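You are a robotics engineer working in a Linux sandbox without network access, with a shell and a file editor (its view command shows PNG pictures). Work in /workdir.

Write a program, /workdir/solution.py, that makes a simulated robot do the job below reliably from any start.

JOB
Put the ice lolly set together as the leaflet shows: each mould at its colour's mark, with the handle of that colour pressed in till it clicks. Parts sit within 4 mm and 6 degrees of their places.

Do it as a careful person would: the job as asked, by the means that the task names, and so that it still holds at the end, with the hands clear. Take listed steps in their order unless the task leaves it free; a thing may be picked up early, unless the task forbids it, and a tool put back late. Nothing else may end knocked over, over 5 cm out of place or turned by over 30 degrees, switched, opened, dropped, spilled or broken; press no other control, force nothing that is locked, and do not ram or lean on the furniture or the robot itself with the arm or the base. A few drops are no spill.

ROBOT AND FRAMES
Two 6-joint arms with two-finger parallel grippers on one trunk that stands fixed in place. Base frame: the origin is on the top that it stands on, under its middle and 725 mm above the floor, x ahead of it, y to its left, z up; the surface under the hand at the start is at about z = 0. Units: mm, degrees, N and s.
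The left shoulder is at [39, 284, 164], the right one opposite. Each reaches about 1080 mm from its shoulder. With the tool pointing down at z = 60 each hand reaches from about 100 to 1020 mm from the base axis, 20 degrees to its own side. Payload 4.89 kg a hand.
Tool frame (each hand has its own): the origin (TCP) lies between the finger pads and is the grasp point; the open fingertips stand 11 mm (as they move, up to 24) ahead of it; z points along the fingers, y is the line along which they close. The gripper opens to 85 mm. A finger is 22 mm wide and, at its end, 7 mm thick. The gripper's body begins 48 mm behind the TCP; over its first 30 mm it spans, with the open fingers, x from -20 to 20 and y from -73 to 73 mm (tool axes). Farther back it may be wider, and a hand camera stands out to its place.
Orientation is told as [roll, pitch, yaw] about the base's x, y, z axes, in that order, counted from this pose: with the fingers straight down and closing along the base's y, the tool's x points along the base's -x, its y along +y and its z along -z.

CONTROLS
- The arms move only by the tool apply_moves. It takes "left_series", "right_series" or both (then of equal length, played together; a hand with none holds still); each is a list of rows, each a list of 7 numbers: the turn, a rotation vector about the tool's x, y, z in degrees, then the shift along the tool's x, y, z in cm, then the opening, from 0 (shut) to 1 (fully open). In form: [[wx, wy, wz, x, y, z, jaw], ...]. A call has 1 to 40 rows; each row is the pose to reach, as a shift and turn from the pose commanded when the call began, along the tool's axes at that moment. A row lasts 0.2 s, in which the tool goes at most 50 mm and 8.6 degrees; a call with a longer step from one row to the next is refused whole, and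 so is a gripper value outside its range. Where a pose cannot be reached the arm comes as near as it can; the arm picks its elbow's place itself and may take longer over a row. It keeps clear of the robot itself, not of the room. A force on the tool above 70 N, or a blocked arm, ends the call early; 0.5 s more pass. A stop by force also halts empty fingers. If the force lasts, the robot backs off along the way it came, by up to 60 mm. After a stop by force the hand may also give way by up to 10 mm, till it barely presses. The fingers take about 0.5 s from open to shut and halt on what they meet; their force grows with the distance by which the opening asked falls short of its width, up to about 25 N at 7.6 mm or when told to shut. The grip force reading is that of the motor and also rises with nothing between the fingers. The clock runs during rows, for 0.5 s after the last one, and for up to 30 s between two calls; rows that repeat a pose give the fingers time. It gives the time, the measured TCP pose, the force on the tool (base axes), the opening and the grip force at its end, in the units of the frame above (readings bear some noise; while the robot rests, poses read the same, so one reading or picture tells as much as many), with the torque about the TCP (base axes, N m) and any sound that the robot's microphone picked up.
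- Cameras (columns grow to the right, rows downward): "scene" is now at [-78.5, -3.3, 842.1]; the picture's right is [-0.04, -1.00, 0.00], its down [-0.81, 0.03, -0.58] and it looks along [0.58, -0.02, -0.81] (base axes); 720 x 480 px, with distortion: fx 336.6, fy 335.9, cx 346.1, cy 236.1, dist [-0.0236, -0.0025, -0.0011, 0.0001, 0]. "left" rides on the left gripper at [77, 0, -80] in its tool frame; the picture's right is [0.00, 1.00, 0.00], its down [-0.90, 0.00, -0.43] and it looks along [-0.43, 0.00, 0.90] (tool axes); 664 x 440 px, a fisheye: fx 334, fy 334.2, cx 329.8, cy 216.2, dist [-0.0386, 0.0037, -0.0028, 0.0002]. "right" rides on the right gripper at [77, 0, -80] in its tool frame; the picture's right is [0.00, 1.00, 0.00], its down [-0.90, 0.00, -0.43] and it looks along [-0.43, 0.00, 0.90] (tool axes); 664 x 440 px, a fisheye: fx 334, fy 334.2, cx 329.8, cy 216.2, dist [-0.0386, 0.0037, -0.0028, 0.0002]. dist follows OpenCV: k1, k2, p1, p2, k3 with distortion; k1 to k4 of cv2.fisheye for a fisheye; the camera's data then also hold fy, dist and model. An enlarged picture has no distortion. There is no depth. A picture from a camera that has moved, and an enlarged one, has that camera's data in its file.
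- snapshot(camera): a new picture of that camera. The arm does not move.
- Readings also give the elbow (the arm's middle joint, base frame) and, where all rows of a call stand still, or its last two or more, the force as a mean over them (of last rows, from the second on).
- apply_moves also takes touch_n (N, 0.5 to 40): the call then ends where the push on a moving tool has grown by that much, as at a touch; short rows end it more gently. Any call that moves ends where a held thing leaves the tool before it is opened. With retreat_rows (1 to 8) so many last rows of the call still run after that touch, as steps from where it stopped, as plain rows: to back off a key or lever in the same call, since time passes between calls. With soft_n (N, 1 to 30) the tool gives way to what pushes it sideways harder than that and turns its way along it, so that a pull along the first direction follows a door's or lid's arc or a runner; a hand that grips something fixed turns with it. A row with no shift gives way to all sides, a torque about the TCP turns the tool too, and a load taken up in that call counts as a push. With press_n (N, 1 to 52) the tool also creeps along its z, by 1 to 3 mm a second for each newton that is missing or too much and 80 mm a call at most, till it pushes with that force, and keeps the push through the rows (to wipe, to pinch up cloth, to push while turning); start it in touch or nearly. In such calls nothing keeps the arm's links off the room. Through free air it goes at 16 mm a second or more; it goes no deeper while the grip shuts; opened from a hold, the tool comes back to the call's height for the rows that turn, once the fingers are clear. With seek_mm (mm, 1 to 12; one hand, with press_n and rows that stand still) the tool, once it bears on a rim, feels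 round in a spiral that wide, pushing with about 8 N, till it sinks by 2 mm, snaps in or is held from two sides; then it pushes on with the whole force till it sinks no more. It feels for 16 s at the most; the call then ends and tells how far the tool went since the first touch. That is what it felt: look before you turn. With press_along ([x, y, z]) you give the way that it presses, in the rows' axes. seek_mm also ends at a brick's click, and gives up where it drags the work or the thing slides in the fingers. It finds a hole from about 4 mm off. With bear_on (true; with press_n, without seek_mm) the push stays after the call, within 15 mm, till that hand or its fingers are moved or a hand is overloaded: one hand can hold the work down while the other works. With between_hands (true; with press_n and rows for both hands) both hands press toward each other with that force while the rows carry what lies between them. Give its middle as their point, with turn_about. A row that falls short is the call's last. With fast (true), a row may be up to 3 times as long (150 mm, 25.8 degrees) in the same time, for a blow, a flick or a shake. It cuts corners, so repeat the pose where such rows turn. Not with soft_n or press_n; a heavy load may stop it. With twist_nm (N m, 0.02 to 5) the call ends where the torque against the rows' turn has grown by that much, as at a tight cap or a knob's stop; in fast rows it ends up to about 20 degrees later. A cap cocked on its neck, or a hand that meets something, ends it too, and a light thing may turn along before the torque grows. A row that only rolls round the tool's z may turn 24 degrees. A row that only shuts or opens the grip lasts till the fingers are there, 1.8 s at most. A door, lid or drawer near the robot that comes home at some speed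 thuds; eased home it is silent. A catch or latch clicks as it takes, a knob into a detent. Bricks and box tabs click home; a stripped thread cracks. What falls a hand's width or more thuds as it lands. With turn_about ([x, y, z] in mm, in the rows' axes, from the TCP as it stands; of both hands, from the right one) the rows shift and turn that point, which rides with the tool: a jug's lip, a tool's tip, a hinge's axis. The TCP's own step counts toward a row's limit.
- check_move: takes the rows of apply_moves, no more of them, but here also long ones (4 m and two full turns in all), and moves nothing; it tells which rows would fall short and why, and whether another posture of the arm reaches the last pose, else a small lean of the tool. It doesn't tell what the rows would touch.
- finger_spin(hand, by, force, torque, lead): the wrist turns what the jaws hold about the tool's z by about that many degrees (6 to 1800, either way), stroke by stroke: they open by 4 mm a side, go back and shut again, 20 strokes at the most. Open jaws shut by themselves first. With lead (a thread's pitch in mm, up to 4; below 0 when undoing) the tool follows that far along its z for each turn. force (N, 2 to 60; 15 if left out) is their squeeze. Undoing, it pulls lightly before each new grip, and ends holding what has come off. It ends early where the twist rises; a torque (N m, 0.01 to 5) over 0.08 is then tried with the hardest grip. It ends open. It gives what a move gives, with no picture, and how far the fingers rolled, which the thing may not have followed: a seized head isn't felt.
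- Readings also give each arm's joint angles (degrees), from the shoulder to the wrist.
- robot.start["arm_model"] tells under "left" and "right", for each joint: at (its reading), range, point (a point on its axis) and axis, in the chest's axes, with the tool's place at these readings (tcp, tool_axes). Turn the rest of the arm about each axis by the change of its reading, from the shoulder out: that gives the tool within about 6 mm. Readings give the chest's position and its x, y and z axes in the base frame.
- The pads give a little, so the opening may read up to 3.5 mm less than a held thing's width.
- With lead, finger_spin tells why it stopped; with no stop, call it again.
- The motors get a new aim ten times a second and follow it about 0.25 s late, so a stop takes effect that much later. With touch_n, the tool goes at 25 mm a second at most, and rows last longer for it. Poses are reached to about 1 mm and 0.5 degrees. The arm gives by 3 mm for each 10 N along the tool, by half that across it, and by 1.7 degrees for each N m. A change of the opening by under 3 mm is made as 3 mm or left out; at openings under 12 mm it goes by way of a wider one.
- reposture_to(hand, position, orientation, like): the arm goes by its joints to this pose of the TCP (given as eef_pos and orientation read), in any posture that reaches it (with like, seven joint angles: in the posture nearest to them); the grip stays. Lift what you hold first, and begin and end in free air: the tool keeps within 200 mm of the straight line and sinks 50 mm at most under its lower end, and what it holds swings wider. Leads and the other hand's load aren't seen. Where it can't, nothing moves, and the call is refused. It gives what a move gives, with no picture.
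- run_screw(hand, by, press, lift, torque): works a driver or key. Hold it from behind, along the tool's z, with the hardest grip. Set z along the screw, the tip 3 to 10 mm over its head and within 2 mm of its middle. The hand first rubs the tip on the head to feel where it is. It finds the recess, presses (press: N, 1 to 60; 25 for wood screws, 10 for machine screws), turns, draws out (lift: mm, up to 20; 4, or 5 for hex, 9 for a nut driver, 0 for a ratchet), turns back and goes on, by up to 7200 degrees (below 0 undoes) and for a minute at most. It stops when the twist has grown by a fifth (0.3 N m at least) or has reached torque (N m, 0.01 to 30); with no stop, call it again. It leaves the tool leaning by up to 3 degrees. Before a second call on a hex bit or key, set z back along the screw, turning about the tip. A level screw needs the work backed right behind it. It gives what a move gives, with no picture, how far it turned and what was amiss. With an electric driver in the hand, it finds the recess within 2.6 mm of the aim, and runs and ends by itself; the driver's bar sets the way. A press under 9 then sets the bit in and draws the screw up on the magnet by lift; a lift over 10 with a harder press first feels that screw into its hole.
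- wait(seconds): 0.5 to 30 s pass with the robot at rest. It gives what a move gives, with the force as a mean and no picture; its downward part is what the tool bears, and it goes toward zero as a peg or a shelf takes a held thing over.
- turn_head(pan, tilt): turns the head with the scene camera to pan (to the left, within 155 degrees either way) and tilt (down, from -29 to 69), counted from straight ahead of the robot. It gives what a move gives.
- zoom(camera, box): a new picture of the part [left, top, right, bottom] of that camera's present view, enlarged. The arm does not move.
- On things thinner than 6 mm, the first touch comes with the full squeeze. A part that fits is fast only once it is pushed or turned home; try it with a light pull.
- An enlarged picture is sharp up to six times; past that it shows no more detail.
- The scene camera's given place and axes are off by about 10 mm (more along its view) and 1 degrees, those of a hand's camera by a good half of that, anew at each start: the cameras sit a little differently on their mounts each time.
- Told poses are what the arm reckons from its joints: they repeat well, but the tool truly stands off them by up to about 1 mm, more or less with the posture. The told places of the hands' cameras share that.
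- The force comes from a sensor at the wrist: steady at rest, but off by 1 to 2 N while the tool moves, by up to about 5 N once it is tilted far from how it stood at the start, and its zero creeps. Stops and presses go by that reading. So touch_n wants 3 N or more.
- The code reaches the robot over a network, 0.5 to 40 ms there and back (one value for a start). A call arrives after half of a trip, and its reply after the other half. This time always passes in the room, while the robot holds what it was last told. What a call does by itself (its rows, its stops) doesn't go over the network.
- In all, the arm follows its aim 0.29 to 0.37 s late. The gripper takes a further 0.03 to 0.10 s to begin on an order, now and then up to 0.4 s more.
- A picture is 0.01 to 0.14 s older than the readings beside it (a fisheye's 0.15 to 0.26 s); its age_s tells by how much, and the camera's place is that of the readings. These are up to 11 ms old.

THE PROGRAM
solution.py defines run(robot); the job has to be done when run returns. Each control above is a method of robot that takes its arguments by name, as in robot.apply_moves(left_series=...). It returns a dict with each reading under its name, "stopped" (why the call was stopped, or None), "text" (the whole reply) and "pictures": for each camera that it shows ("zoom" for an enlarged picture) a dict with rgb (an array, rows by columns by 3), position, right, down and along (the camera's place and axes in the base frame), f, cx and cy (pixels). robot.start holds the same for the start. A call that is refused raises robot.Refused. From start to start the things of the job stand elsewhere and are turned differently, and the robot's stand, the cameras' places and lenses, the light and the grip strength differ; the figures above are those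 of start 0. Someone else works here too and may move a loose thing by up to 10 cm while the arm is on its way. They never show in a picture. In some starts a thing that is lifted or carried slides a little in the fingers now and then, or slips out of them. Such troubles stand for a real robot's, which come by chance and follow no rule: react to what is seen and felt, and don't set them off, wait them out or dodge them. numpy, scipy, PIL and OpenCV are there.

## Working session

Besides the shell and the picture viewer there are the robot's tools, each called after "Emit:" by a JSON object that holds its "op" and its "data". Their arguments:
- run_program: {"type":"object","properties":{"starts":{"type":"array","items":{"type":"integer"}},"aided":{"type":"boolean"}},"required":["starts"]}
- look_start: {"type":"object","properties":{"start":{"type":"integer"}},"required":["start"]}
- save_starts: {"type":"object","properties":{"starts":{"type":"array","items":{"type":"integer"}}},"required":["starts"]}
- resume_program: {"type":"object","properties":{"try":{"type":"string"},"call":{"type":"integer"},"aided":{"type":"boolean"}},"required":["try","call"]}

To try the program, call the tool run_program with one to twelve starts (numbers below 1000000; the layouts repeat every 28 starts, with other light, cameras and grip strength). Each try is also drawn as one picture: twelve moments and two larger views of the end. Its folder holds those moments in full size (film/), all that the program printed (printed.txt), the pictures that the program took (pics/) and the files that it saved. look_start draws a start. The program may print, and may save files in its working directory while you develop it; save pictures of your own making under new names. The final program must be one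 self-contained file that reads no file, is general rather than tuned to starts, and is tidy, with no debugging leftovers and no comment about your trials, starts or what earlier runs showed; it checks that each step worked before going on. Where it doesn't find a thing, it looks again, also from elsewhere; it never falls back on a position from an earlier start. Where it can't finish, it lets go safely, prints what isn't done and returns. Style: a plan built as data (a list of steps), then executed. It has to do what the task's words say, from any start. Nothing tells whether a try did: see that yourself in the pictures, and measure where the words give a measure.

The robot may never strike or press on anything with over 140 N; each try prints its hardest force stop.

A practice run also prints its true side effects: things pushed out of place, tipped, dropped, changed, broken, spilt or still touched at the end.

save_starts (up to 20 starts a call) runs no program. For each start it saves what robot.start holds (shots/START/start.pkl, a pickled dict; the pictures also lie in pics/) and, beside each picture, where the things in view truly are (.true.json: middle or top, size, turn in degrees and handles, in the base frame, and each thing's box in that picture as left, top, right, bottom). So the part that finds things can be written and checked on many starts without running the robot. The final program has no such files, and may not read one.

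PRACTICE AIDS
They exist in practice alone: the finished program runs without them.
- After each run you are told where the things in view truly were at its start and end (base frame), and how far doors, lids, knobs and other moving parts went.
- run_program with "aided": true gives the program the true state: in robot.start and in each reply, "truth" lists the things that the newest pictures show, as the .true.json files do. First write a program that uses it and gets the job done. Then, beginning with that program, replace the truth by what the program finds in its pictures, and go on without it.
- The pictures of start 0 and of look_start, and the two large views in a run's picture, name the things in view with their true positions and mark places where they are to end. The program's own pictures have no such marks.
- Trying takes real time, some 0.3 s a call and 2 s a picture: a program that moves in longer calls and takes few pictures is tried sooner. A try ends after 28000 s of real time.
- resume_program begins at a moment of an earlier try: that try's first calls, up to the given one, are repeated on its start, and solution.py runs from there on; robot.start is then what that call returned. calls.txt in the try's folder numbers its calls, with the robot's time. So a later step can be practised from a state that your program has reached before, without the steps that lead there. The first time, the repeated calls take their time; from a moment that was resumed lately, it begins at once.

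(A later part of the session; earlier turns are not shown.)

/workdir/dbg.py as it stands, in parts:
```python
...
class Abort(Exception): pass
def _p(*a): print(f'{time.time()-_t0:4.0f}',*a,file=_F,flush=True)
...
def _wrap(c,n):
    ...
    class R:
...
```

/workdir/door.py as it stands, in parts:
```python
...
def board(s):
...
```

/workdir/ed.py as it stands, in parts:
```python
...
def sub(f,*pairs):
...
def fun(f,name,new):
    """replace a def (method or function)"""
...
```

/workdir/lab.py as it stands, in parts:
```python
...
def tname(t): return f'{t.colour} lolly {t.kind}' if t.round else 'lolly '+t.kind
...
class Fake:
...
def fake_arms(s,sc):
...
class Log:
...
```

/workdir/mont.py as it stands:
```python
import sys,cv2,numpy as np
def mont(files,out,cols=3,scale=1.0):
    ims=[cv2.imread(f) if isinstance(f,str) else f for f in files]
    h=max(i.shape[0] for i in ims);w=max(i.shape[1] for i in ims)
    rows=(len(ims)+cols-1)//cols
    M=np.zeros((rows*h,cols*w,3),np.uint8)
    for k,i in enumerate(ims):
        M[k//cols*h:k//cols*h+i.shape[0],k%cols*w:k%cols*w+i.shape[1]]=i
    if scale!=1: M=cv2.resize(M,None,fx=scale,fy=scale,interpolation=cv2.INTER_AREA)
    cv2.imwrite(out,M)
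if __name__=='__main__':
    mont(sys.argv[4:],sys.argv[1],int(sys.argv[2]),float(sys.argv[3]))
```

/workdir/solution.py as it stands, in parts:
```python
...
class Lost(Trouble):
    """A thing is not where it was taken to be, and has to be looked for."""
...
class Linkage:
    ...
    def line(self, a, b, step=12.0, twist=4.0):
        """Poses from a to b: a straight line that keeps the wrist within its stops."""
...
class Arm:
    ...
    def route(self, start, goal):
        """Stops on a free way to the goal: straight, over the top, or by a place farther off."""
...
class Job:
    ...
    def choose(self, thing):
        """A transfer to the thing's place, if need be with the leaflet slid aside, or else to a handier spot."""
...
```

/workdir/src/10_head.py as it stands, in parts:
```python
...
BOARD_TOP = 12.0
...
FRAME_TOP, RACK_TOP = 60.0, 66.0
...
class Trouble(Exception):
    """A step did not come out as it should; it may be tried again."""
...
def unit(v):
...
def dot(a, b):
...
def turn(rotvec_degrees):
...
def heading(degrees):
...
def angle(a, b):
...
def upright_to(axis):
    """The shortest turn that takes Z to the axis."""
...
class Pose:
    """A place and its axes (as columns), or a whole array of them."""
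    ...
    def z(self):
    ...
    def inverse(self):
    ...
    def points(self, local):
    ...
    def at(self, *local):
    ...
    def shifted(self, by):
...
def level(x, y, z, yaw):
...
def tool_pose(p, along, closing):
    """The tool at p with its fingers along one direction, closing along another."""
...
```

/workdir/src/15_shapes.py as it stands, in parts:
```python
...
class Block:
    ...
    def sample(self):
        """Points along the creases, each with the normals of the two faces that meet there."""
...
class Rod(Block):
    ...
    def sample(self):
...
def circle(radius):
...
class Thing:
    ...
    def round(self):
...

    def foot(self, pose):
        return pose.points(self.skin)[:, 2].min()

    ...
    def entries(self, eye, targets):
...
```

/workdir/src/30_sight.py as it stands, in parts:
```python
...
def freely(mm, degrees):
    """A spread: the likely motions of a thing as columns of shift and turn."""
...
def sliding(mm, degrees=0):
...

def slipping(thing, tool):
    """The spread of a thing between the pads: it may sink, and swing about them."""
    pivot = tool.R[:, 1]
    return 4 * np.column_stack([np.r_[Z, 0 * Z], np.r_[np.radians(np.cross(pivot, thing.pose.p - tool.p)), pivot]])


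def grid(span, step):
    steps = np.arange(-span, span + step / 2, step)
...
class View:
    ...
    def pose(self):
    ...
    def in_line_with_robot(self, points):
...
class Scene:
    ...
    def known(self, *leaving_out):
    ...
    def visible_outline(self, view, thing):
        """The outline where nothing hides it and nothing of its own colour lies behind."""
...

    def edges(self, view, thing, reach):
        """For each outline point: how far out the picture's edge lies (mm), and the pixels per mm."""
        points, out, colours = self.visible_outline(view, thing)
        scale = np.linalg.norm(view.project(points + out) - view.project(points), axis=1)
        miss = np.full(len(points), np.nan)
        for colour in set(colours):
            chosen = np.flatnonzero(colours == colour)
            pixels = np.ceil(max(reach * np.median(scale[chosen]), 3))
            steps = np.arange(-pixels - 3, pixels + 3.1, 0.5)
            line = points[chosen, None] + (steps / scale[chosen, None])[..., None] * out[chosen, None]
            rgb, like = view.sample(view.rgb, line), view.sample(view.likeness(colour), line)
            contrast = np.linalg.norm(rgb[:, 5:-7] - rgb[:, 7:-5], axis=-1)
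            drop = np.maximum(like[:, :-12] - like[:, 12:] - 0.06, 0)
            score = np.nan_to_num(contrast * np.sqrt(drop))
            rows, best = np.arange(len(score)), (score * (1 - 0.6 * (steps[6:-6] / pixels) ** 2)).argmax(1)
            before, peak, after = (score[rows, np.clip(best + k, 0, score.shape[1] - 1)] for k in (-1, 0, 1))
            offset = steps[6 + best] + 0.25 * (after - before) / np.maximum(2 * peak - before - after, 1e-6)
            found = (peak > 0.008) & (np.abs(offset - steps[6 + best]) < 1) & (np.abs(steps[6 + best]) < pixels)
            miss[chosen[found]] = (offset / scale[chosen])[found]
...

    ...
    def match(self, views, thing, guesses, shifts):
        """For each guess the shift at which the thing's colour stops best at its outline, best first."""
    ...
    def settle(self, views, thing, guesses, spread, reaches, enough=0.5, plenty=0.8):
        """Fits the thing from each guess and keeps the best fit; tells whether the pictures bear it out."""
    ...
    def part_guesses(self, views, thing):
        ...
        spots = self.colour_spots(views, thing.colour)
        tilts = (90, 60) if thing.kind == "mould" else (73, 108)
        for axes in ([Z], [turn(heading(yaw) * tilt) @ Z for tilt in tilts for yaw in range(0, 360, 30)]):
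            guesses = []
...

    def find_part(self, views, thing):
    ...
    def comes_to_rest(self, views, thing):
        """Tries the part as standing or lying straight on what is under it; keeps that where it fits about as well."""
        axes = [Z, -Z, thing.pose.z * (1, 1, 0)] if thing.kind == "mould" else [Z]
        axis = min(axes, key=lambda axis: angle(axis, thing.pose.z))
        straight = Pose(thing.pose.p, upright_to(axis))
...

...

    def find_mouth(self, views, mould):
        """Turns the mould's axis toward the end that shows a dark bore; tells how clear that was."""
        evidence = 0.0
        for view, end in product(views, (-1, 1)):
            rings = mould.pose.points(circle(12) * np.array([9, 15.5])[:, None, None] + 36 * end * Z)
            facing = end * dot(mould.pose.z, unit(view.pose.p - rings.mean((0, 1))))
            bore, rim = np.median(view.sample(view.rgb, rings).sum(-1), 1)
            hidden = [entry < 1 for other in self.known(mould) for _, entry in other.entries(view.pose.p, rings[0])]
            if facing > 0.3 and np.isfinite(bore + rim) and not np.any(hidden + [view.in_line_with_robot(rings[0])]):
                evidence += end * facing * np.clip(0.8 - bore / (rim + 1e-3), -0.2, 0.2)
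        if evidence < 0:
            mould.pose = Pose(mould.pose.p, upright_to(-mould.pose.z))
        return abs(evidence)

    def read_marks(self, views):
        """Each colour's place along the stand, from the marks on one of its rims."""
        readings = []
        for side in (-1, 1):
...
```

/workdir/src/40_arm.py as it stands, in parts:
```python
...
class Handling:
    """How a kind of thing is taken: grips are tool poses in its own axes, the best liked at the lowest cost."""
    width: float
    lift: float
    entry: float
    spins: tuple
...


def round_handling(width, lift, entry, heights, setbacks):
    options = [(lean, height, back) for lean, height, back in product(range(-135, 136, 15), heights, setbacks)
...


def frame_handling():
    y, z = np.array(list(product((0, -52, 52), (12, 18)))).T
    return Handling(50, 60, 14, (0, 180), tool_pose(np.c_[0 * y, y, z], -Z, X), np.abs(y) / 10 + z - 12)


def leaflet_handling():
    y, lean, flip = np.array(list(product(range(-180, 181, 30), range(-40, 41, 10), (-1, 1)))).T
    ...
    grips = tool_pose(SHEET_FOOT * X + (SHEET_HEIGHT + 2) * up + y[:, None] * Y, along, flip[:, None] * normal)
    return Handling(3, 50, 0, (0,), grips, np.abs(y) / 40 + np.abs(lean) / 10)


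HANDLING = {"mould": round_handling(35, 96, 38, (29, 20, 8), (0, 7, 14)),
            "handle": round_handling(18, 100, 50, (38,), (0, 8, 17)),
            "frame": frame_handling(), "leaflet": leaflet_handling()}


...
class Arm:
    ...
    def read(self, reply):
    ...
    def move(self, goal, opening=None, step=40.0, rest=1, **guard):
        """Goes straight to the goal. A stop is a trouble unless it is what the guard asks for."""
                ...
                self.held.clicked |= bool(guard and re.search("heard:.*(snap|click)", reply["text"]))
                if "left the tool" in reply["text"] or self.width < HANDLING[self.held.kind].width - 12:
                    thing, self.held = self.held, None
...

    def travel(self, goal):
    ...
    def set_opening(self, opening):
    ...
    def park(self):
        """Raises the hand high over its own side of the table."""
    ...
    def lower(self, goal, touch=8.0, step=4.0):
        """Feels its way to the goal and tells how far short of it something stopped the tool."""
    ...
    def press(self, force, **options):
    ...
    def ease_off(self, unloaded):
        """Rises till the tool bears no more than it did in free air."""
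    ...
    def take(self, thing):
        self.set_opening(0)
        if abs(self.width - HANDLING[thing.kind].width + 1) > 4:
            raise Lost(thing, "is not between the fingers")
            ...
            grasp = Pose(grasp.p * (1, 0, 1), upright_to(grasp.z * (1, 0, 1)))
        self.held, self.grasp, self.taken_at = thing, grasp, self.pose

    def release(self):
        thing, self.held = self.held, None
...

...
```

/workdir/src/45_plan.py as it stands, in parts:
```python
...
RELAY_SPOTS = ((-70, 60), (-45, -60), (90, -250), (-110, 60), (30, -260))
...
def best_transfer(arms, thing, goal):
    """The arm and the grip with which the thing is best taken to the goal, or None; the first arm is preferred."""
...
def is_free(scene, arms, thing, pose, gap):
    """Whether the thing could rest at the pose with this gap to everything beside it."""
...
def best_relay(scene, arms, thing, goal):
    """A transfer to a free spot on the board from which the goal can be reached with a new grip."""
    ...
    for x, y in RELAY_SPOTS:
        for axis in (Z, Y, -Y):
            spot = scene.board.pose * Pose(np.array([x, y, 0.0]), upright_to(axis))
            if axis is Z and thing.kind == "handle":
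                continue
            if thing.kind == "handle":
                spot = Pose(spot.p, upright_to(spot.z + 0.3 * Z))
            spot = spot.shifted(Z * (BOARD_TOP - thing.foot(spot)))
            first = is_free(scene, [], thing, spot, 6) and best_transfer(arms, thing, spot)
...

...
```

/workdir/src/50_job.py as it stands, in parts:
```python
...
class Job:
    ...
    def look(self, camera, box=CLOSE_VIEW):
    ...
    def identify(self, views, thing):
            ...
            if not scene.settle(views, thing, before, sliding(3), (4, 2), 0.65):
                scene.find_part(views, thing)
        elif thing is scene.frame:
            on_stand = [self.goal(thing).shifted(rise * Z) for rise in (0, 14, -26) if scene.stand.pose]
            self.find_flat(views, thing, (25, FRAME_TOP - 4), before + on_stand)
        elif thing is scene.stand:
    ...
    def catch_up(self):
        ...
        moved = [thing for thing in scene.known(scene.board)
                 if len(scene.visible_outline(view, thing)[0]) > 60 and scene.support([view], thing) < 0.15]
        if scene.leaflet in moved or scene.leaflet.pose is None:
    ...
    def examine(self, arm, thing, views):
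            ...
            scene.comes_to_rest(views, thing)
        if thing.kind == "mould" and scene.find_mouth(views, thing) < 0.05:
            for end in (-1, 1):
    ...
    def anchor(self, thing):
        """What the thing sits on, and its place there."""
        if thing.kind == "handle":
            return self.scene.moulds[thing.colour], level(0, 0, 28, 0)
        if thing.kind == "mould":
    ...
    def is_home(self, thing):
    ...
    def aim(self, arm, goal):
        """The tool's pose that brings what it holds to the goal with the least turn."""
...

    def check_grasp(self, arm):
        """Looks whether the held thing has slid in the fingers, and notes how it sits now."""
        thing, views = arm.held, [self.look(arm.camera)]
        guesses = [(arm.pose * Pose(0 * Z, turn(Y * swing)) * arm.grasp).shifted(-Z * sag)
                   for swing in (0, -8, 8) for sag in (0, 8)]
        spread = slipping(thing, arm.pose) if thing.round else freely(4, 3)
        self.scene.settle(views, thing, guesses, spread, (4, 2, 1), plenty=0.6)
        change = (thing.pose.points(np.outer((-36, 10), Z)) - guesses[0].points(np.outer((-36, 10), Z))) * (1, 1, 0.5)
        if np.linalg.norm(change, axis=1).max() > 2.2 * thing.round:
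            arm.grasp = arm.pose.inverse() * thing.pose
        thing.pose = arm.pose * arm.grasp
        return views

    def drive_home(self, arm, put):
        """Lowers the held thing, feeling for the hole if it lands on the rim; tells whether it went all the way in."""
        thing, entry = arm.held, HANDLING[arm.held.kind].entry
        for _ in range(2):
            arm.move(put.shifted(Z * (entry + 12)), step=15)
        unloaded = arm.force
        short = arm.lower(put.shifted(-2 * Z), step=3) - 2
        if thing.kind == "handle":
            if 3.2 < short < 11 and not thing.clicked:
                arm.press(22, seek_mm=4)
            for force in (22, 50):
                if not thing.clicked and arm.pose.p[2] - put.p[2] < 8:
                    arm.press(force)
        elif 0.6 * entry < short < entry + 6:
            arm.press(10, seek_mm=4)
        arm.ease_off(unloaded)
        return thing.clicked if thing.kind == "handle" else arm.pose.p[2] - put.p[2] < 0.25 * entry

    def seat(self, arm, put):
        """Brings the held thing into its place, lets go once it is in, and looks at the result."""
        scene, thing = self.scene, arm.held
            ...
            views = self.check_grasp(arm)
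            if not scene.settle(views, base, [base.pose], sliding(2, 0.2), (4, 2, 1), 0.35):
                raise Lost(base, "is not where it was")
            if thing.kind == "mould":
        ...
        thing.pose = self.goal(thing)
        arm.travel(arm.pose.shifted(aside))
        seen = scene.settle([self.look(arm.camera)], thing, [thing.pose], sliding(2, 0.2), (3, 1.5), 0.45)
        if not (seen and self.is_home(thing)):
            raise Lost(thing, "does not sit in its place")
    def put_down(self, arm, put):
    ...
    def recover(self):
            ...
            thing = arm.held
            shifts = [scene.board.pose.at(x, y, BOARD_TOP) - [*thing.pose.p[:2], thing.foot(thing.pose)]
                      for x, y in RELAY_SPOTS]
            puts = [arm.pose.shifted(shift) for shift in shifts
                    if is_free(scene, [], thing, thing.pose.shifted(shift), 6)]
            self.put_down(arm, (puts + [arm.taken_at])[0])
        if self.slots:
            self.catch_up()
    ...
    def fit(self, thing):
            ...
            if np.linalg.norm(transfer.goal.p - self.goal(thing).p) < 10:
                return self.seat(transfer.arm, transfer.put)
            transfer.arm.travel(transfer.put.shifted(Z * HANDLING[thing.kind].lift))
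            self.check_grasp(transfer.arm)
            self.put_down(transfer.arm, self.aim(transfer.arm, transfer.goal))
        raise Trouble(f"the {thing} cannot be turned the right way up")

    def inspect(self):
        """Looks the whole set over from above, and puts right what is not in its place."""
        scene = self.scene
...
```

```bash
cd /workdir && cat > e1.py <<'EOF'
from ed import *
fun('30','find_mouth','''
    def find_mouth(self, views, mould):
        """Turns the mould's axis toward the end with a dark bore in a light rim; tells how clear that was."""
        evidence, radii = 0.0, np.array([4, 8, 11, 14.5, 15.3, 16.1])
        for view, end in product(views, (-1, 1)):
            rings = mould.pose.points(circle(12) * radii[:, None, None] + 36 * end * Z)
            sight = view.pose.p - rings.mean((0, 1))
            facing, light = end * dot(mould.pose.z, unit(sight)), view.sample(view.rgb, rings).max(-1)
            hidden = [entry < 1 for other in self.known(mould) for _, entry in other.entries(view.pose.p, rings[2])]
            if (facing > max(0.3, 0.5 * np.linalg.norm(sight) / view.f) and np.isfinite(light).all()
                    and not np.any(hidden + [view.in_line_with_robot(rings[2])])):
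                bore, rim = np.percentile(light[:3], 25), np.percentile(light[3:].max(0), 25)
                evidence += end * facing * np.clip(0.78 - bore / (rim + 1e-3), -0.25, 0.35)
        if evidence < 0:
            mould.pose = Pose(mould.pose.p, upright_to(-mould.pose.z))
        return abs(evidence)
''')
fun('30','slipping','''
def slipping(thing, tool):
    """The spread of a part between the pads: it may sink and swing, and a handle may roll on its knob."""
    pivots = [tool.R[:, 1], tool.R[:, 0] * (thing.kind == "handle")]
    swings = [np.r_[np.radians(np.cross(pivot, -36 * thing.pose.z)), pivot] for pivot in pivots]
    return 4 * np.column_stack([np.r_[Z, 0 * Z], *swings])
''')
sub('30','''        if thing.kind == "handle":
            return RACK_TOP - 44''','''        if thing.kind == "handle" and thing.pose.z[2] > 0.5:
            return RACK_TOP - 44''','''        axes = [Z, -Z, thing.pose.z * (1, 1, 0)] if thing.kind == "mould" else [Z]
''','''        axes = [Z, thing.lying(thing.pose.z)] + [-Z] * (thing.kind == "mould")
''','(73, 108)','(110, 73)','''    def edges(self''','''    def shows(self, view, thing):
        return len(self.visible_outline(view, thing)[0]) > 60

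    def edges(self''')
sub('15','''    def foot(self''','''    def lying(self, toward):
        """A part's axis when it lies on its side; a handle then rests on its disc and its knob."""
        return unit(unit(toward * (1, 1, 0) + 1e-6) - 0.38 * Z * (self.kind == "handle"))

    def foot(self''')
sub('45','''        for axis in (Z, Y, -Y):
            spot = scene.board.pose * Pose(np.array([x, y, 0.0]), upright_to(axis))
            if axis is Z and thing.kind == "handle":
                continue
            if thing.kind == "handle":
                spot = Pose(spot.p, upright_to(spot.z + 0.3 * Z))
''','''        for axis in [Z] * (thing.kind == "mould") + [thing.lying(Y), thing.lying(-Y)]:
            spot = scene.board.pose * Pose(np.array([x, y, 0.0]), upright_to(axis))
''')
fun('40','round_handling','''
def round_grips(top, *families):
    """The grip from straight above at that height, and families of others: leans, heights and setbacks."""
    options = [(0, top, 0)] + [(side * lean, height, back) for family in families
                               for side, lean, height, back in product((1, -1), *family)]
    lean, height, back = np.array(options, float).T
    along = heading(lean)[:, [1, 2, 0]] * (1, 1, -1)
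    costs = np.sqrt(np.abs(lean)) + (lean / 25) ** 2 + 3 * (lean < 0) + back / 3 + (top - height) / 10
    return range(0, 360, 15), tool_pose(height[:, None] * Z - back[:, None] * along, along, Y), costs
''')
sub('40','def frame_handling','def frame_grips','return Handling(50, 60, 14, (0, 180), tool_pose(np.c_[0 * y, y, z], -Z, X), np.abs(y) / 10 + z - 12)','return (0, 180), tool_pose(np.c_[0 * y, y, z], -Z, X), np.abs(y) / 10 + z - 12',
'def leaflet_handling','def leaflet_grips','return Handling(3, 50, 0, (0,), grips, np.abs(y) / 40 + np.abs(lean) / 10)','return (0,), grips, np.abs(y) / 40 + np.abs(lean) / 10',
'''HANDLING = {"mould": round_handling(35, 96, 38, (29, 20, 8), (0, 7, 14)),
            "handle": round_handling(18, 100, 50, (38,), (0, 8, 17)),
            "frame": frame_handling(), "leaflet": leaflet_handling()}
''','''MOULD_GRIPS = (range(15, 91, 15), (29, 20, 8), (0, 7, 14)), ((105, 120, 135), (8, -20), (0, 7, 14))
HANDLE_GRIPS = (((15, 30, 45), (38,), (0, 8)), (range(60, 136, 15), (27, 31), (11, 16, 19)),
                (range(60, 136, 15), (-22,), (8, 16)))
HANDLING = {"mould": Handling(35, 28, 96, 38, *round_grips(29, *MOULD_GRIPS)),
            "handle": Handling(18, 5, 100, 50, *round_grips(38, *HANDLE_GRIPS)),
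            "frame": Handling(50, 43, 60, 14, *frame_grips()),
            "leaflet": Handling(3, -1, 50, 0, *leaflet_grips())}
''','''    width: float
''','''    width: float
    least_width: float
''','self.width < HANDLING[self.held.kind].width - 12','self.width < HANDLING[self.held.kind].least_width',
'''        self.set_opening(0)
        if abs(self.width - HANDLING[thing.kind].width + 1) > 4:''','''        self.set_opening(0)
        if not HANDLING[thing.kind].least_width < self.width < HANDLING[thing.kind].width + 3:''',
'self.held, self.grasp, self.taken_at = thing, grasp, self.pose','self.held, self.grasp, self.taken_at = thing, grasp, thing.pose',
'''    def release(self):''','''    def can_press(self):
        """Whether the held handle sits deep and straight enough in the fingers to be pressed home."""
        return self.grasp.z[2] < -0.8 and abs(self.grasp.z[1]) < 0.09 and self.grasp.at(0, 0, 38)[2] < 11

    def release(self):''')
fun('50','check_grasp','''
    def check_grasp(self, arm):
        """Looks whether the held thing has slid in the fingers, and notes how it sits now."""
        scene, thing, views = self.scene, arm.held, [self.look(arm.camera)]
        before, ends = thing.pose, np.outer((-36, 10), Z)
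        spread = slipping(thing, arm.pose) if thing.round else freely(4, 3)
        if not scene.settle(views, thing, [before], spread, (4, 2, 1), 0.6):
            swung = [arm.pose * Pose(0 * Z, turn(tilt)) * arm.grasp for tilt in grid(16, 8) * (0.8 * thing.round, 1.5, 0)]
            guesses = scene.match(views, thing, swung, np.outer(np.arange(0, 26, 2), -Z))[:8]
            scene.settle(views, thing, [before.shifted(-Z * sag) for sag in (0, 8, 16)] + guesses, spread, (4, 2, 1), 0.4)
        if np.linalg.norm((thing.pose.points(ends) - before.points(ends)) * (1, 1, 0.5), axis=1).max() > 2.2 * thing.round:
            arm.grasp = arm.pose.inverse() * thing.pose
        thing.pose = arm.pose * arm.grasp
        return views
''')
fun('50','drive_home','''
    def drive_home(self, arm, put):
        """Lowers the held thing, feeling for the hole if it lands on the rim; tells whether it may be let go."""
        thing, entry = arm.held, HANDLING[arm.held.kind].entry
        for _ in range(2):
            arm.move(put.shifted(Z * (entry + 12)), step=15)
        unloaded = arm.force
        short = arm.lower(put.shifted(-2 * Z), step=3) - 2
        if thing.kind != "handle":
            if 0.6 * entry < short < entry + 6:
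                arm.press(10, seek_mm=4)
        elif arm.can_press():
            if 3.2 < short < 11 and not thing.clicked:
                arm.press(22, seek_mm=4)
            for force in (22, 50):
                if not thing.clicked and arm.pose.p[2] - put.p[2] < 8:
                    arm.press(force)
        arm.ease_off(unloaded)
        return arm.pose.p[2] - put.p[2] < (20 if thing.kind == "handle" else 0.25 * entry)
''')
sub('50','''            if not scene.settle(views, base, [base.pose], sliding(2, 0.2), (4, 2, 1), 0.35):
''','''            if scene.shows(*views, base) and not scene.settle(views, base, [base.pose], sliding(2, 0.2), (4, 2, 1), 0.35):
''','''        arm.travel(arm.pose.shifted(aside))
        seen = scene.settle([self.look(arm.camera)], thing, [thing.pose], sliding(2, 0.2), (3, 1.5), 0.45)
''','''        if thing.kind == "handle" and not thing.clicked:
            thing.pose = thing.pose.shifted(4 * Z)
            return
        arm.travel(arm.pose.shifted(aside))
        views = [self.look(arm.camera)]
        seen = scene.settle(views, thing, [thing.pose], sliding(2, 0.2), (3, 1.5), 0.45)
        if thing.kind == "mould":
            scene.find_mouth(views, thing)
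''','''if len(scene.visible_outline(view, thing)[0]) > 60 and''','''if scene.shows(view, thing) and''',
'''                scene.find_part(views, thing)
        elif''','''                scene.find_part(views, thing)
            if thing.kind == "mould" and thing.pose:
                scene.find_mouth(views, thing)
        elif''',
'''            shifts = [scene.board.pose.at(x, y, BOARD_TOP) - [*thing.pose.p[:2], thing.foot(thing.pose)]
                      for x, y in RELAY_SPOTS]
            puts = [arm.pose.shifted(shift) for shift in shifts
                    if is_free(scene, [], thing, thing.pose.shifted(shift), 6)]
            self.put_down(arm, (puts + [arm.taken_at])[0])
''','''            spots = [scene.board.pose * level(x, y, BOARD_TOP + 36, 0) for x, y in RELAY_SPOTS if thing.kind == "mould"]
            spot = next((spot for spot in spots if is_free(scene, [], thing, spot, 6)), arm.taken_at)
            self.put_down(arm, self.aim(arm, spot))
''','''                return self.seat(transfer.arm, transfer.put)
            transfer.arm.travel(transfer.put.shifted(Z * HANDLING[thing.kind].lift))
            self.check_grasp(transfer.arm)
            self.put_down(transfer.arm, self.aim(transfer.arm, transfer.goal))
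        raise Trouble(f"the {thing} cannot be turned the right way up")
''','''                self.seat(transfer.arm, transfer.put)
            else:
                transfer.arm.travel(transfer.put.shifted(Z * HANDLING[thing.kind].lift))
                self.check_grasp(transfer.arm)
                self.put_down(transfer.arm, self.aim(transfer.arm, transfer.goal))
        if not self.is_home(thing):
            raise Trouble(f"the {thing} is still not home after several grips")
''')
EOF
python e1.py; cat > t12.py <<'EOF'
exec(open('/workdir/lab.py').read())
def f(x): return f'{x.arm.side[0].upper()}{angle(x.pick.z,-Z):.0f}>{angle(x.put.z,-Z):.0f}/{x.cost:.0f}' if x else 'XXX'
# grasp check replay
out=[]
for n in ('020_start3','020_start13','020_start23','020_start17','019_start26','019_start14'):
  g=Log(n)
  for i,e in enumerate(g.L):
    if e['tag']!='check_grasp': continue
    sc=g.scene(i); J=Job(Fake(3)); J.scene=sc; a=[a for a in J.arms if a.side==e['cam']][0]; a.pose=Pose(*e['tool'][a.side][:2]); t=a.held=sc.by[e['held']]; a.grasp=a.pose.inverse()*t.pose; P=t.pose
    J.look=lambda *x:g.view(i); J.check_grasp(a); q=e['truth'][tname(t)]
    if t.round and (np.linalg.norm(t.pose.p-P.p)>.01 or np.linalg.norm(q['centre']-P.p)>3) : print(n,i,t,'before',P.p-q['centre'],'after',t.pose.p-q['centre'],round(angle(t.pose.z,Z)),q['tilt'],a.can_press())
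g=Log('020_start3'); sc=g.scene(len(g.L)-1); L,R=fake_arms(3,sc); R.park(); t=sc.handles['green']; goal=sc.moulds['green'].pose*level(0,0,28,0)
for yaw in range(0,360,45):
    t.pose=Pose(np.array([461,-9,0.]),upright_to(t.lying(heading(yaw)))); t.pose=t.pose.shifted(Z*(12-t.foot(t.pose))); t0=time.time()
    x=best_transfer([L,R],t,goal); print(yaw,t.pose.p,f(x),x and (x.pick.inverse()*t.pose).at(0,0,38),not x and f(best_relay(sc,[L,R],t,goal)),round(time.time()-t0))
EOF
python t12.py
```

```text
020_start3 55 green handle before [ 6.9 -3.7 15.1] after [ 0.6 -0.3 -1.3] 11 12 False
020_start3 56 green handle before [ 8.3 -3.8 14.1] after [ 0.2  0.1 -1.3] 14 15 False
020_start3 57 green handle before [ 8.9 -3.2 14.9] after [ 1.   0.9 -0.5] 14 15 False
020_start13 22 yellow mould before [0.5 0.1 7.9] after [0.5 0.1 0.1] 0 1 True
020_start23 51 red handle before [-0.7  0.1 -2. ] after [ 0.1 -0.6 -0.2] 1 1 True
020_start23 79 purple handle before [ 0.7  1.2 -0.1] after [-0.1  0.4 -0.2] 2 1 True
019_start26 36 orange mould before [-0.  -1.3 -2.9] after [-0.4  0.1 -1.2] 2 1 True
019_start14 51 purple mould before [ 0.4  0.7 -3.2] after [ 0.4  0.7 -3.2] 0 0 True
0 [461.   -9.   34.6] XXX None L21>21/59 5
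45 [461.   -9.   34.6] XXX None L46>36/54 5
90 [461.   -9.   34.5] XXX None L53>53/50 5
135 [461.   -9.   34.6] L36>75/33 [10.6 -0.  16.2] False 1
180 [461.   -9.   34.6] XXX None L39>36/54 5
225 [461.   -9.   34.6] L51>60/26 [-9.5 -0.  13.5] False 1
270 [461.   -9.   34.5] L36>75/35 [10.6 -0.  16.2] False 1
315 [461.   -9.   34.6] XXX None L46>36/53 5
```

```bash
cd /workdir && cat > inj.py <<'EOF'

# ---- drop injection (development only)
MAXBAD=16;_dropped=set();_rng=[None];PROB={'handle':.6,'mould':.3,'frame':.3,'leaflet':0}
@_wrap(Job,'seat')
def _(f,s,arm,put):
    t=arm.held; _rng[0]=_rng[0] or np.random.default_rng(int(abs(s.robot.start['left_eef_pos'][0])*10)+SEED); r=_rng[0]
    if t not in _dropped:
        _dropped.add(t)
        if r.random()<PROB[t.kind]:
            st=[arm.pose]+arm.route(arm.pose,put.shifted(Z*HANDLING[t.kind].lift))
            if len(st)==2:
                ln=arm.linkage.line(*st); k=int(r.random()*(len(ln)-1)); arm.move(ln[k]); arm.held=None; _p('!! INJECT',t,t.pose.p)
                arm.move(ln[-1],opening=arm.width+10,step=20); t.pose=arm.pose*arm.grasp; raise Lost(t,'dropped on purpose')
    return f(s,arm,put)
SEED=0
EOF
cat > build.sh <<'EOF'
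#!/bin/bash
cd /workdir; cat src/*.py > solution.py; [ -n "$1" ] && cat dbg.py >> solution.py; [ "$1" = i ] && cat inj.py >> solution.py; python -m py_compile solution.py && wc -l solution.py
EOF
cat > sm.sh <<'EOF'
#!/bin/bash
for d in runs/$1_start*; do echo "== $d"; grep -E "GRASP|!!| False |Error|line [0-9]+, in| end|seek_mm|choose.*(cost [2-9][0-9]|leaflet)" $d/log.txt | grep -vE "identify.*None|on purpose|lose __init__|comes_to_rest" | sed -e 's/array//g; s/  */ /g; s/\[ /[/g; s/ mould/M/; s/ handle/H/; s/true slide//; s/press .*seek_mm.*first touch: \(\[[^]]*\]\).*/seek \1/; s/ lolly//; s/\.0\([],]\)/\1/g' | cut -c1-130; done
EOF
./build.sh i
```

```text
1665 solution.py
```

Emit:
{"op": "run_program", "data": {"starts": [7,11,12,16,18,20], "aided": true}}

```text
start 7: the program ran to its end; ended at 3134 s after 1111 calls; force stops 0; side effects: lolly handle orange on the floor; picture: runs/021_start7/film.png
truly, at the start (base frame, mm): lolly frame middle [269.0, -71.0, 30.0], turned 135.0 degrees; red lolly mould middle [658.0, -289.0, 36.0], turned -155.0 degrees; orange lolly mould middle [563.0, -403.0, 36.0], turned 117.0 degrees; yellow lolly mould middle [477.0, -173.0, 48.0], turned 135.0 degrees; green lolly mould middle [424.0, -226.0, 48.0], turned 135.0 degrees; blue lolly mould middle [512.0, -260.0, 48.0], turned -118.0 degrees; purple lolly mould middle [554.0, -188.0, 48.0], turned -165.0 degrees; red lolly handle middle [187.0, 95.0, 64.0], turned 135.0 degrees; orange lolly handle middle [255.0, 255.0, 64.0], turned 135.0 degrees; yellow lolly handle middle [198.0, 198.0, 64.0], turned 135.0 degrees; green lolly handle middle [301.0, 209.0, 64.0], turned 135.0 degrees; blue lolly handle middle [141.0, 141.0, 64.0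], turned 135.0 degrees; purple lolly handle middle [244.0, 152.0, 64.0], turned 135.0 degrees; lolly stand middle [414.0, 11.0, 39.0], turned 135.0 degrees; lolly leaflet middle [258.0, -345.0, 133.0], turned 126.0 degrees; lolly board middle [389.0, -35.0, 33.0], turned 135.0 degrees
truly, at the end (base frame, mm): lolly frame middle [413.0, 11.0, 56.0], turned 135.0 degrees; red lolly mould middle [505.0, -81.0, 58.0], turned -149.0 degrees; orange lolly mould middle [469.0, -45.0, 58.0], turned 132.0 degrees; yellow lolly mould middle [432.0, -8.0, 58.0], turned 150.0 degrees; green lolly mould middle [395.0, 30.0, 58.0], turned 150.0 degrees; blue lolly mould middle [358.0, 66.0, 58.0], turned -104.0 degrees; purple lolly mould middle [322.0, 104.0, 58.0], turned -147.0 degrees; red lolly handle middle [505.0, -81.0, 86.0], turned 123.0 degrees; orange lolly handle middle [835.0, 476.0, -703.0], turned 139.0 degrees; yellow lolly handle middle [432.0, -8.0, 86.0], turned 121.0 degrees; green lolly handle middle [395.0, 30.0, 86.0], turned -112.0 degrees; blue lolly handle middle [358.0, 66.0, 86.0], turned 150.0 degrees; purple lolly handle middle [323.0, 106.0, 106.0], turned 13.0 degrees
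red mould to its mark: the red mould dropped on purpose
red handle clicked in: the red handle dropped on purpose
orange handle clicked in: the orange handle dropped on purpose
orange handle clicked in: not found: orange handle
green handle clicked in: the green handle dropped on purpose
purple handle clicked in: the purple handle dropped on purpose
purple handle clicked in: the purple handle is not where it was
orange handle clicked in: not found: orange handle
orange handle clicked in: not found: orange handle
purple handle clicked in: the purple handle is not between the fingers
purple handle clicked in: the purple handle is still not home after several grips
orange handle clicked in: not found: orange handle
orange handle clicked in: not found: orange handle
purple handle clicked in: the purple handle is not between the fingers
purple handle clicked in: the purple handle is not between the fingers
Not done: orange handle clicked in; purple handle clicked in; look the set over

start 11: the program ran to its end; ended at 104 s after 45 calls; force stops 0; side effects: none; picture: runs/021_start11/film.png
truly, at the start (base frame, mm): lolly frame middle [390.0, 10.0, 30.0], turned 90.0 degrees; red lolly mould middle [511.0, -377.0, 48.0], turned 4.0 degrees; orange lolly mould middle [389.0, -449.0, 36.0], turned 91.0 degrees; yellow lolly mould middle [465.0, -210.0, 48.0], turned 90.0 degrees; green lolly mould middle [390.0, -210.0, 48.0], turned 90.0 degrees; blue lolly mould middle [390.0, -280.0, 48.0], turned 90.0 degrees; purple lolly mould middle [465.0, -280.0, 48.0], turned 90.0 degrees; red lolly handle middle [450.0, 185.0, 64.0], turned 90.0 degrees; orange lolly handle middle [610.0, 250.0, 64.0], turned 90.0 degrees; yellow lolly handle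 middle [530.0, 250.0, 64.0], turned 90.0 degrees; green lolly handle middle [610.0, 185.0, 64.0], turned 90.0 degrees; blue lolly handle middle [450.0, 250.0, 64.0], turned 90.0 degrees; purple lolly handle middle [530.0, 185.0, 64.0], turned 90.0 degrees; lolly stand middle [550.0, -35.0, 39.0], turned 90.0 degrees; lolly board middle [500.0, -50.0, 33.0], turned 90.0 degrees; lolly leaflet middle [223.0, -108.0, 133.0], turned 86.0 degrees
truly, at the end (base frame, mm): lolly frame middle [500.0, -21.0, 29.0], turned 93.0 degrees; red lolly mould middle [511.0, -377.0, 48.0], turned 4.0 degrees; orange lolly mould middle [389.0, -449.0, 36.0], turned 91.0 degrees; yellow lolly mould middle [465.0, -210.0, 48.0], turned 90.0 degrees; green lolly mould middle [390.0, -210.0, 48.0], turned 90.0 degrees; blue lolly mould middle [390.0, -280.0, 48.0], turned 90.0 degrees; purple lolly mould middle [465.0, -280.0, 48.0], turned 90.0 degrees; red lolly handle middle [451.0, 186.0, 64.0], turned 83.0 degrees; orange lolly handle middle [610.0, 250.0, 64.0], turned 90.0 degrees; yellow lolly handle middle [530.0, 250.0, 64.0], turned 90.0 degrees; green lolly handle middle [610.0, 185.0, 64.0], turned 90.0 degrees; blue lolly handle middle [450.0, 250.0, 64.0], turned 90.0 degrees; purple lolly handle middle [530.0, 185.0, 64.0], turned 90.0 degrees
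frame onto the stand's pins: the frame dropped on purpose
frame onto the stand's pins: no hand can get at the frame
frame onto the stand's pins: no hand can get at the frame
frame onto the stand's pins: no hand can get at the frame
frame onto the stand's pins: no hand can get at the frame
frame onto the stand's pins: no hand can get at the frame
Not done: frame onto the stand's pins; red mould to its mark; orange mould to its mark; yellow mould to its mark; green mould to its mark; blue mould to its mark; purple mould to its mark; leaflet back from where the moulds needed it; red handle clicked in; orange handle clicked in; yellow handle clicked in; green handle clicked in; blue handle clicked in; purple handle clicked in; look the set over

start 12: the program ran to its end; ended at 99 s after 46 calls; force stops 0; side effects: none; picture: runs/021_start12/film.png
truly, at the start (base frame, mm): lolly frame middle [390.0, 10.0, 30.0], turned 90.0 degrees; red lolly mould middle [413.0, -428.0, 36.0], turned -119.0 degrees; orange lolly mould middle [390.0, -350.0, 48.0], turned 90.0 degrees; yellow lolly mould middle [465.0, -210.0, 48.0], turned 90.0 degrees; green lolly mould middle [390.0, -210.0, 48.0], turned 90.0 degrees; blue lolly mould middle [390.0, -280.0, 48.0], turned 90.0 degrees; purple lolly mould middle [484.0, -314.0, 48.0], turned -146.0 degrees; red lolly handle middle [450.0, 185.0, 64.0], turned 90.0 degrees; orange lolly handle middle [610.0, 250.0, 64.0], turned 90.0 degrees; yellow lolly handle middle [530.0, 250.0, 64.0], turned 90.0 degrees; green lolly handle middle [610.0, 185.0, 64.0], turned 90.0 degrees; blue lolly handle middle [450.0, 250.0, 64.0], turned 90.0 degrees; purple lolly handle middle [530.0, 185.0, 64.0], turned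 90.0 degrees; lolly board middle [500.0, -50.0, 33.0], turned 90.0 degrees; lolly stand middle [550.0, -35.0, 39.0], turned 90.0 degrees
truly, at the end (base frame, mm): lolly frame middle [467.0, -8.0, 24.0], turned 90.0 degrees; red lolly mould middle [413.0, -428.0, 36.0], turned -119.0 degrees; orange lolly mould middle [390.0, -350.0, 48.0], turned 90.0 degrees; yellow lolly mould middle [465.0, -210.0, 48.0], turned 90.0 degrees; green lolly mould middle [390.0, -210.0, 48.0], turned 90.0 degrees; blue lolly mould middle [390.0, -280.0, 48.0], turned 90.0 degrees; purple lolly mould middle [484.0, -314.0, 48.0], turned -146.0 degrees; red lolly handle middle [451.0, 187.0, 64.0], turned 89.0 degrees; orange lolly handle middle [610.0, 250.0, 64.0], turned 90.0 degrees; yellow lolly handle middle [530.0, 250.0, 64.0], turned 90.0 degrees; green lolly handle middle [610.0, 185.0, 64.0], turned 90.0 degrees; blue lolly handle middle [450.0, 250.0, 64.0], turned 90.0 degrees; purple lolly handle middle [530.0, 185.0, 64.0], turned 90.0 degrees
frame onto the stand's pins: the frame dropped on purpose
frame onto the stand's pins: no hand can get at the frame
frame onto the stand's pins: no hand can get at the frame
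frame onto the stand's pins: no hand can get at the frame
frame onto the stand's pins: no hand can get at the frame
frame onto the stand's pins: no hand can get at the frame
Not done: frame onto the stand's pins; red mould to its mark; orange mould to its mark; yellow mould to its mark; green mould to its mark; blue mould to its mark; purple mould to its mark; leaflet back from where the moulds needed it; red handle clicked in; orange handle clicked in; yellow handle clicked in; green handle clicked in; blue handle clicked in; purple handle clicked in; look the set over

start 16: the program ran to its end; ended at 112 s after 55 calls; force stops 0; side effects: none; picture: runs/021_start16/film.png
truly, at the start (base frame, mm): lolly frame middle [390.0, -40.0, 30.0], turned 90.0 degrees; red lolly mould middle [427.0, -462.0, 36.0], turned -2.0 degrees; orange lolly mould middle [390.0, -400.0, 48.0], turned 90.0 degrees; yellow lolly mould middle [465.0, -260.0, 48.0], turned 90.0 degrees; green lolly mould middle [390.0, -260.0, 48.0], turned 90.0 degrees; blue lolly mould middle [390.0, -330.0, 48.0], turned 90.0 degrees; purple lolly mould middle [465.0, -330.0, 48.0], turned 90.0 degrees; red lolly handle middle [450.0, 135.0, 64.0], turned 90.0 degrees; orange lolly handle middle [610.0, 200.0, 64.0], turned 90.0 degrees; yellow lolly handle middle [530.0, 200.0, 64.0], turned 90.0 degrees; green lolly handle middle [610.0, 135.0, 64.0], turned 90.0 degrees; blue lolly handle middle [450.0, 200.0, 64.0], turned 90.0 degrees; purple lolly handle middle [530.0, 135.0, 64.0], turned 90.0 degrees; lolly stand middle [550.0, -85.0, 39.0], turned 90.0 degrees; lolly board middle [500.0, -100.0, 33.0], turned 90.0 degrees
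truly, at the end (base frame, mm): lolly frame middle [505.0, -72.0, 30.0], turned 91.0 degrees; red lolly mould middle [427.0, -462.0, 36.0], turned -2.0 degrees; orange lolly mould middle [390.0, -400.0, 48.0], turned 90.0 degrees; yellow lolly mould middle [464.0, -260.0, 48.0], turned 90.0 degrees; green lolly mould middle [390.0, -260.0, 48.0], turned 90.0 degrees; blue lolly mould middle [390.0, -330.0, 48.0], turned 90.0 degrees; purple lolly mould middle [465.0, -330.0, 48.0], turned 90.0 degrees; red lolly handle middle [451.0, 136.0, 64.0], turned 84.0 degrees; orange lolly handle middle [610.0, 200.0, 64.0], turned 90.0 degrees; yellow lolly handle middle [530.0, 200.0, 64.0], turned 90.0 degrees; green lolly handle middle [610.0, 135.0, 64.0], turned 90.0 degrees; blue lolly handle middle [450.0, 200.0, 64.0], turned 90.0 degrees; purple lolly handle middle [530.0, 135.0, 64.0], turned 90.0 degrees
frame onto the stand's pins: the frame dropped on purpose
frame onto the stand's pins: no hand can get at the frame
frame onto the stand's pins: no hand can get at the frame
frame onto the stand's pins: no hand can get at the frame
frame onto the stand's pins: no hand can get at the frame
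frame onto the stand's pins: no hand can get at the frame
Not done: frame onto the stand's pins; red mould to its mark; orange mould to its mark; yellow mould to its mark; green mould to its mark; blue mould to its mark; purple mould to its mark; leaflet back from where the moulds needed it; red handle clicked in; orange handle clicked in; yellow handle clicked in; green handle clicked in; blue handle clicked in; purple handle clicked in; look the set over

start 18: the program ran to its end; ended at 2068 s after 790 calls; force stops 0; side effects: lolly handle green on the floor; lolly handle purple on the floor; picture: runs/021_start18/film.png
truly, at the start (base frame, mm): lolly frame middle [269.0, -71.0, 30.0], turned 135.0 degrees; red lolly mould middle [663.0, -303.0, 36.0], turned -136.0 degrees; orange lolly mould middle [588.0, -345.0, 36.0], turned 161.0 degrees; yellow lolly mould middle [477.0, -173.0, 48.0], turned 135.0 degrees; green lolly mould middle [424.0, -226.0, 48.0], turned 135.0 degrees; blue lolly mould middle [490.0, -239.0, 48.0], turned -26.0 degrees; purple lolly mould middle [551.0, -190.0, 48.0], turned -140.0 degrees; red lolly handle middle [187.0, 95.0, 64.0], turned 135.0 degrees; orange lolly handle middle [255.0, 255.0, 64.0], turned 135.0 degrees; yellow lolly handle middle [198.0, 198.0, 64.0], turned 135.0 degrees; green lolly handle middle [301.0, 209.0, 64.0], turned 135.0 degrees; blue lolly handle middle [141.0, 141.0, 64.0], turned 135.0 degrees; purple lolly handle middle [244.0, 152.0, 64.0], turned 135.0 degrees; lolly leaflet middle [241.0, -267.0, 133.0], turned 137.0 degrees; lolly stand middle [414.0, 11.0, 39.0], turned 135.0 degrees; lolly board middle [389.0, -35.0, 33.0], turned 135.0 degrees
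truly, at the end (base frame, mm): lolly frame middle [414.0, 11.0, 56.0], turned 135.0 degrees; red lolly mould middle [505.0, -80.0, 58.0], turned -32.0 degrees; orange lolly mould middle [470.0, -43.0, 58.0], turned -105.0 degrees; yellow lolly mould middle [433.0, -6.0, 58.0], turned 154.0 degrees; green lolly mould middle [396.0, 29.0, 58.0], turned 153.0 degrees; blue lolly mould middle [360.0, 66.0, 58.0], turned -4.0 degrees; purple lolly mould middle [324.0, 103.0, 58.0], turned 115.0 degrees; red lolly handle middle [505.0, -80.0, 86.0], turned 149.0 degrees; orange lolly handle middle [470.0, -43.0, 86.0], turned 105.0 degrees; yellow lolly handle middle [360.0, 67.0, 87.0], turned 123.0 degrees; green lolly handle middle [328.0, 510.0, -709.0], turned 91.0 degrees; blue lolly handle middle [218.0, 117.0, 108.0], turned 145.0 degrees; purple lolly handle middle [511.0, 446.0, -703.0], turned 163.0 degrees; lolly leaflet middle [241.0, -267.0, 133.0], turned 137.0 degrees; lolly board middle [389.0, -35.0, 33.0], turned 135.0 degrees; lolly stand middle [414.0, 11.0, 39.0], turned 135.0 degrees
red mould to its mark: the red mould dropped on purpose
orange mould to its mark: the orange mould dropped on purpose
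orange mould to its mark: the orange mould slipped out of the fingers
yellow mould to its mark: the yellow mould dropped on purpose
green mould to its mark: the green mould dropped on purpose
purple mould to its mark: the purple mould slipped out of the fingers
yellow handle clicked in: the yellow handle dropped on purpose
yellow handle clicked in: the yellow handle is not where it was
green handle clicked in: the green handle dropped on purpose
green handle clicked in: not found: green handle
blue handle clicked in: the blue handle dropped on purpose
blue handle clicked in: the blue handle is not where it was
purple handle clicked in: the purple handle dropped on purpose
purple handle clicked in: the purple handle is not where it was
yellow handle clicked in: the yellow handle is not where it was
yellow handle clicked in: the yellow handle is not where it was
green handle clicked in: the green handle is not where it was
ABORT

start 20: the program ran to its end; ended at 2122 s after 815 calls; force stops 0; side effects: lolly handle green on the floor; picture: runs/021_start20/film.png
truly, at the start (base frame, mm): lolly frame middle [390.0, 10.0, 30.0], turned 90.0 degrees; red lolly mould middle [476.0, -387.0, 48.0], turned -151.0 degrees; orange lolly mould middle [361.0, -443.0, 36.0], turned -34.0 degrees; yellow lolly mould middle [465.0, -210.0, 48.0], turned 90.0 degrees; green lolly mould middle [390.0, -210.0, 48.0], turned 90.0 degrees; blue lolly mould middle [390.0, -280.0, 48.0], turned 90.0 degrees; purple lolly mould middle [465.0, -280.0, 48.0], turned 90.0 degrees; red lolly handle middle [450.0, 185.0, 64.0], turned 90.0 degrees; orange lolly handle middle [610.0, 250.0, 64.0], turned 90.0 degrees; yellow lolly handle middle [530.0, 250.0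, 64.0], turned 90.0 degrees; green lolly handle middle [610.0, 185.0, 64.0], turned 90.0 degrees; blue lolly handle middle [450.0, 250.0, 64.0], turned 90.0 degrees; purple lolly handle middle [530.0, 185.0, 64.0], turned 90.0 degrees; lolly stand middle [550.0, -35.0, 39.0], turned 90.0 degrees; lolly board middle [500.0, -50.0, 33.0], turned 90.0 degrees; lolly leaflet middle [191.0, -140.0, 133.0], turned 89.0 degrees
truly, at the end (base frame, mm): lolly frame middle [550.0, -34.0, 56.0], turned 90.0 degrees; red lolly mould middle [549.0, -163.0, 58.0], turned -152.0 degrees; orange lolly mould middle [549.0, -112.0, 58.0], turned 179.0 degrees; yellow lolly mould middle [549.0, -61.0, 58.0], turned 105.0 degrees; green lolly mould middle [550.0, -9.0, 58.0], turned 120.0 degrees; blue lolly mould middle [551.0, 44.0, 58.0], turned 120.0 degrees; purple lolly mould middle [550.0, 96.0, 58.0], turned 165.0 degrees; red lolly handle middle [549.0, -163.0, 86.0], turned -158.0 degrees; orange lolly handle middle [549.0, -112.0, 86.0], turned 90.0 degrees; yellow lolly handle middle [549.0, -61.0, 86.0], turned -61.0 degrees; green lolly handle middle [743.0, 104.0, -703.0], turned 23.0 degrees; blue lolly handle middle [551.0, 44.0, 86.0], turned -75.0 degrees; purple lolly handle middle [550.0, 96.0, 86.0], turned 75.0 degrees
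red mould to its mark: the red mould dropped on purpose
orange mould to its mark: the orange mould dropped on purpose
purple mould to its mark: the purple mould dropped on purpose
red handle clicked in: the red handle dropped on purpose
yellow handle clicked in: the yellow handle dropped on purpose
green handle clicked in: the green handle dropped on purpose
green handle clicked in: not found: green handle
blue handle clicked in: the blue handle dropped on purpose
green handle clicked in: not found: green handle
green handle clicked in: not found: green handle
green handle clicked in: not found: green handle
green handle clicked in: not found: green handle
Not done: green handle clicked in; look the set over
```

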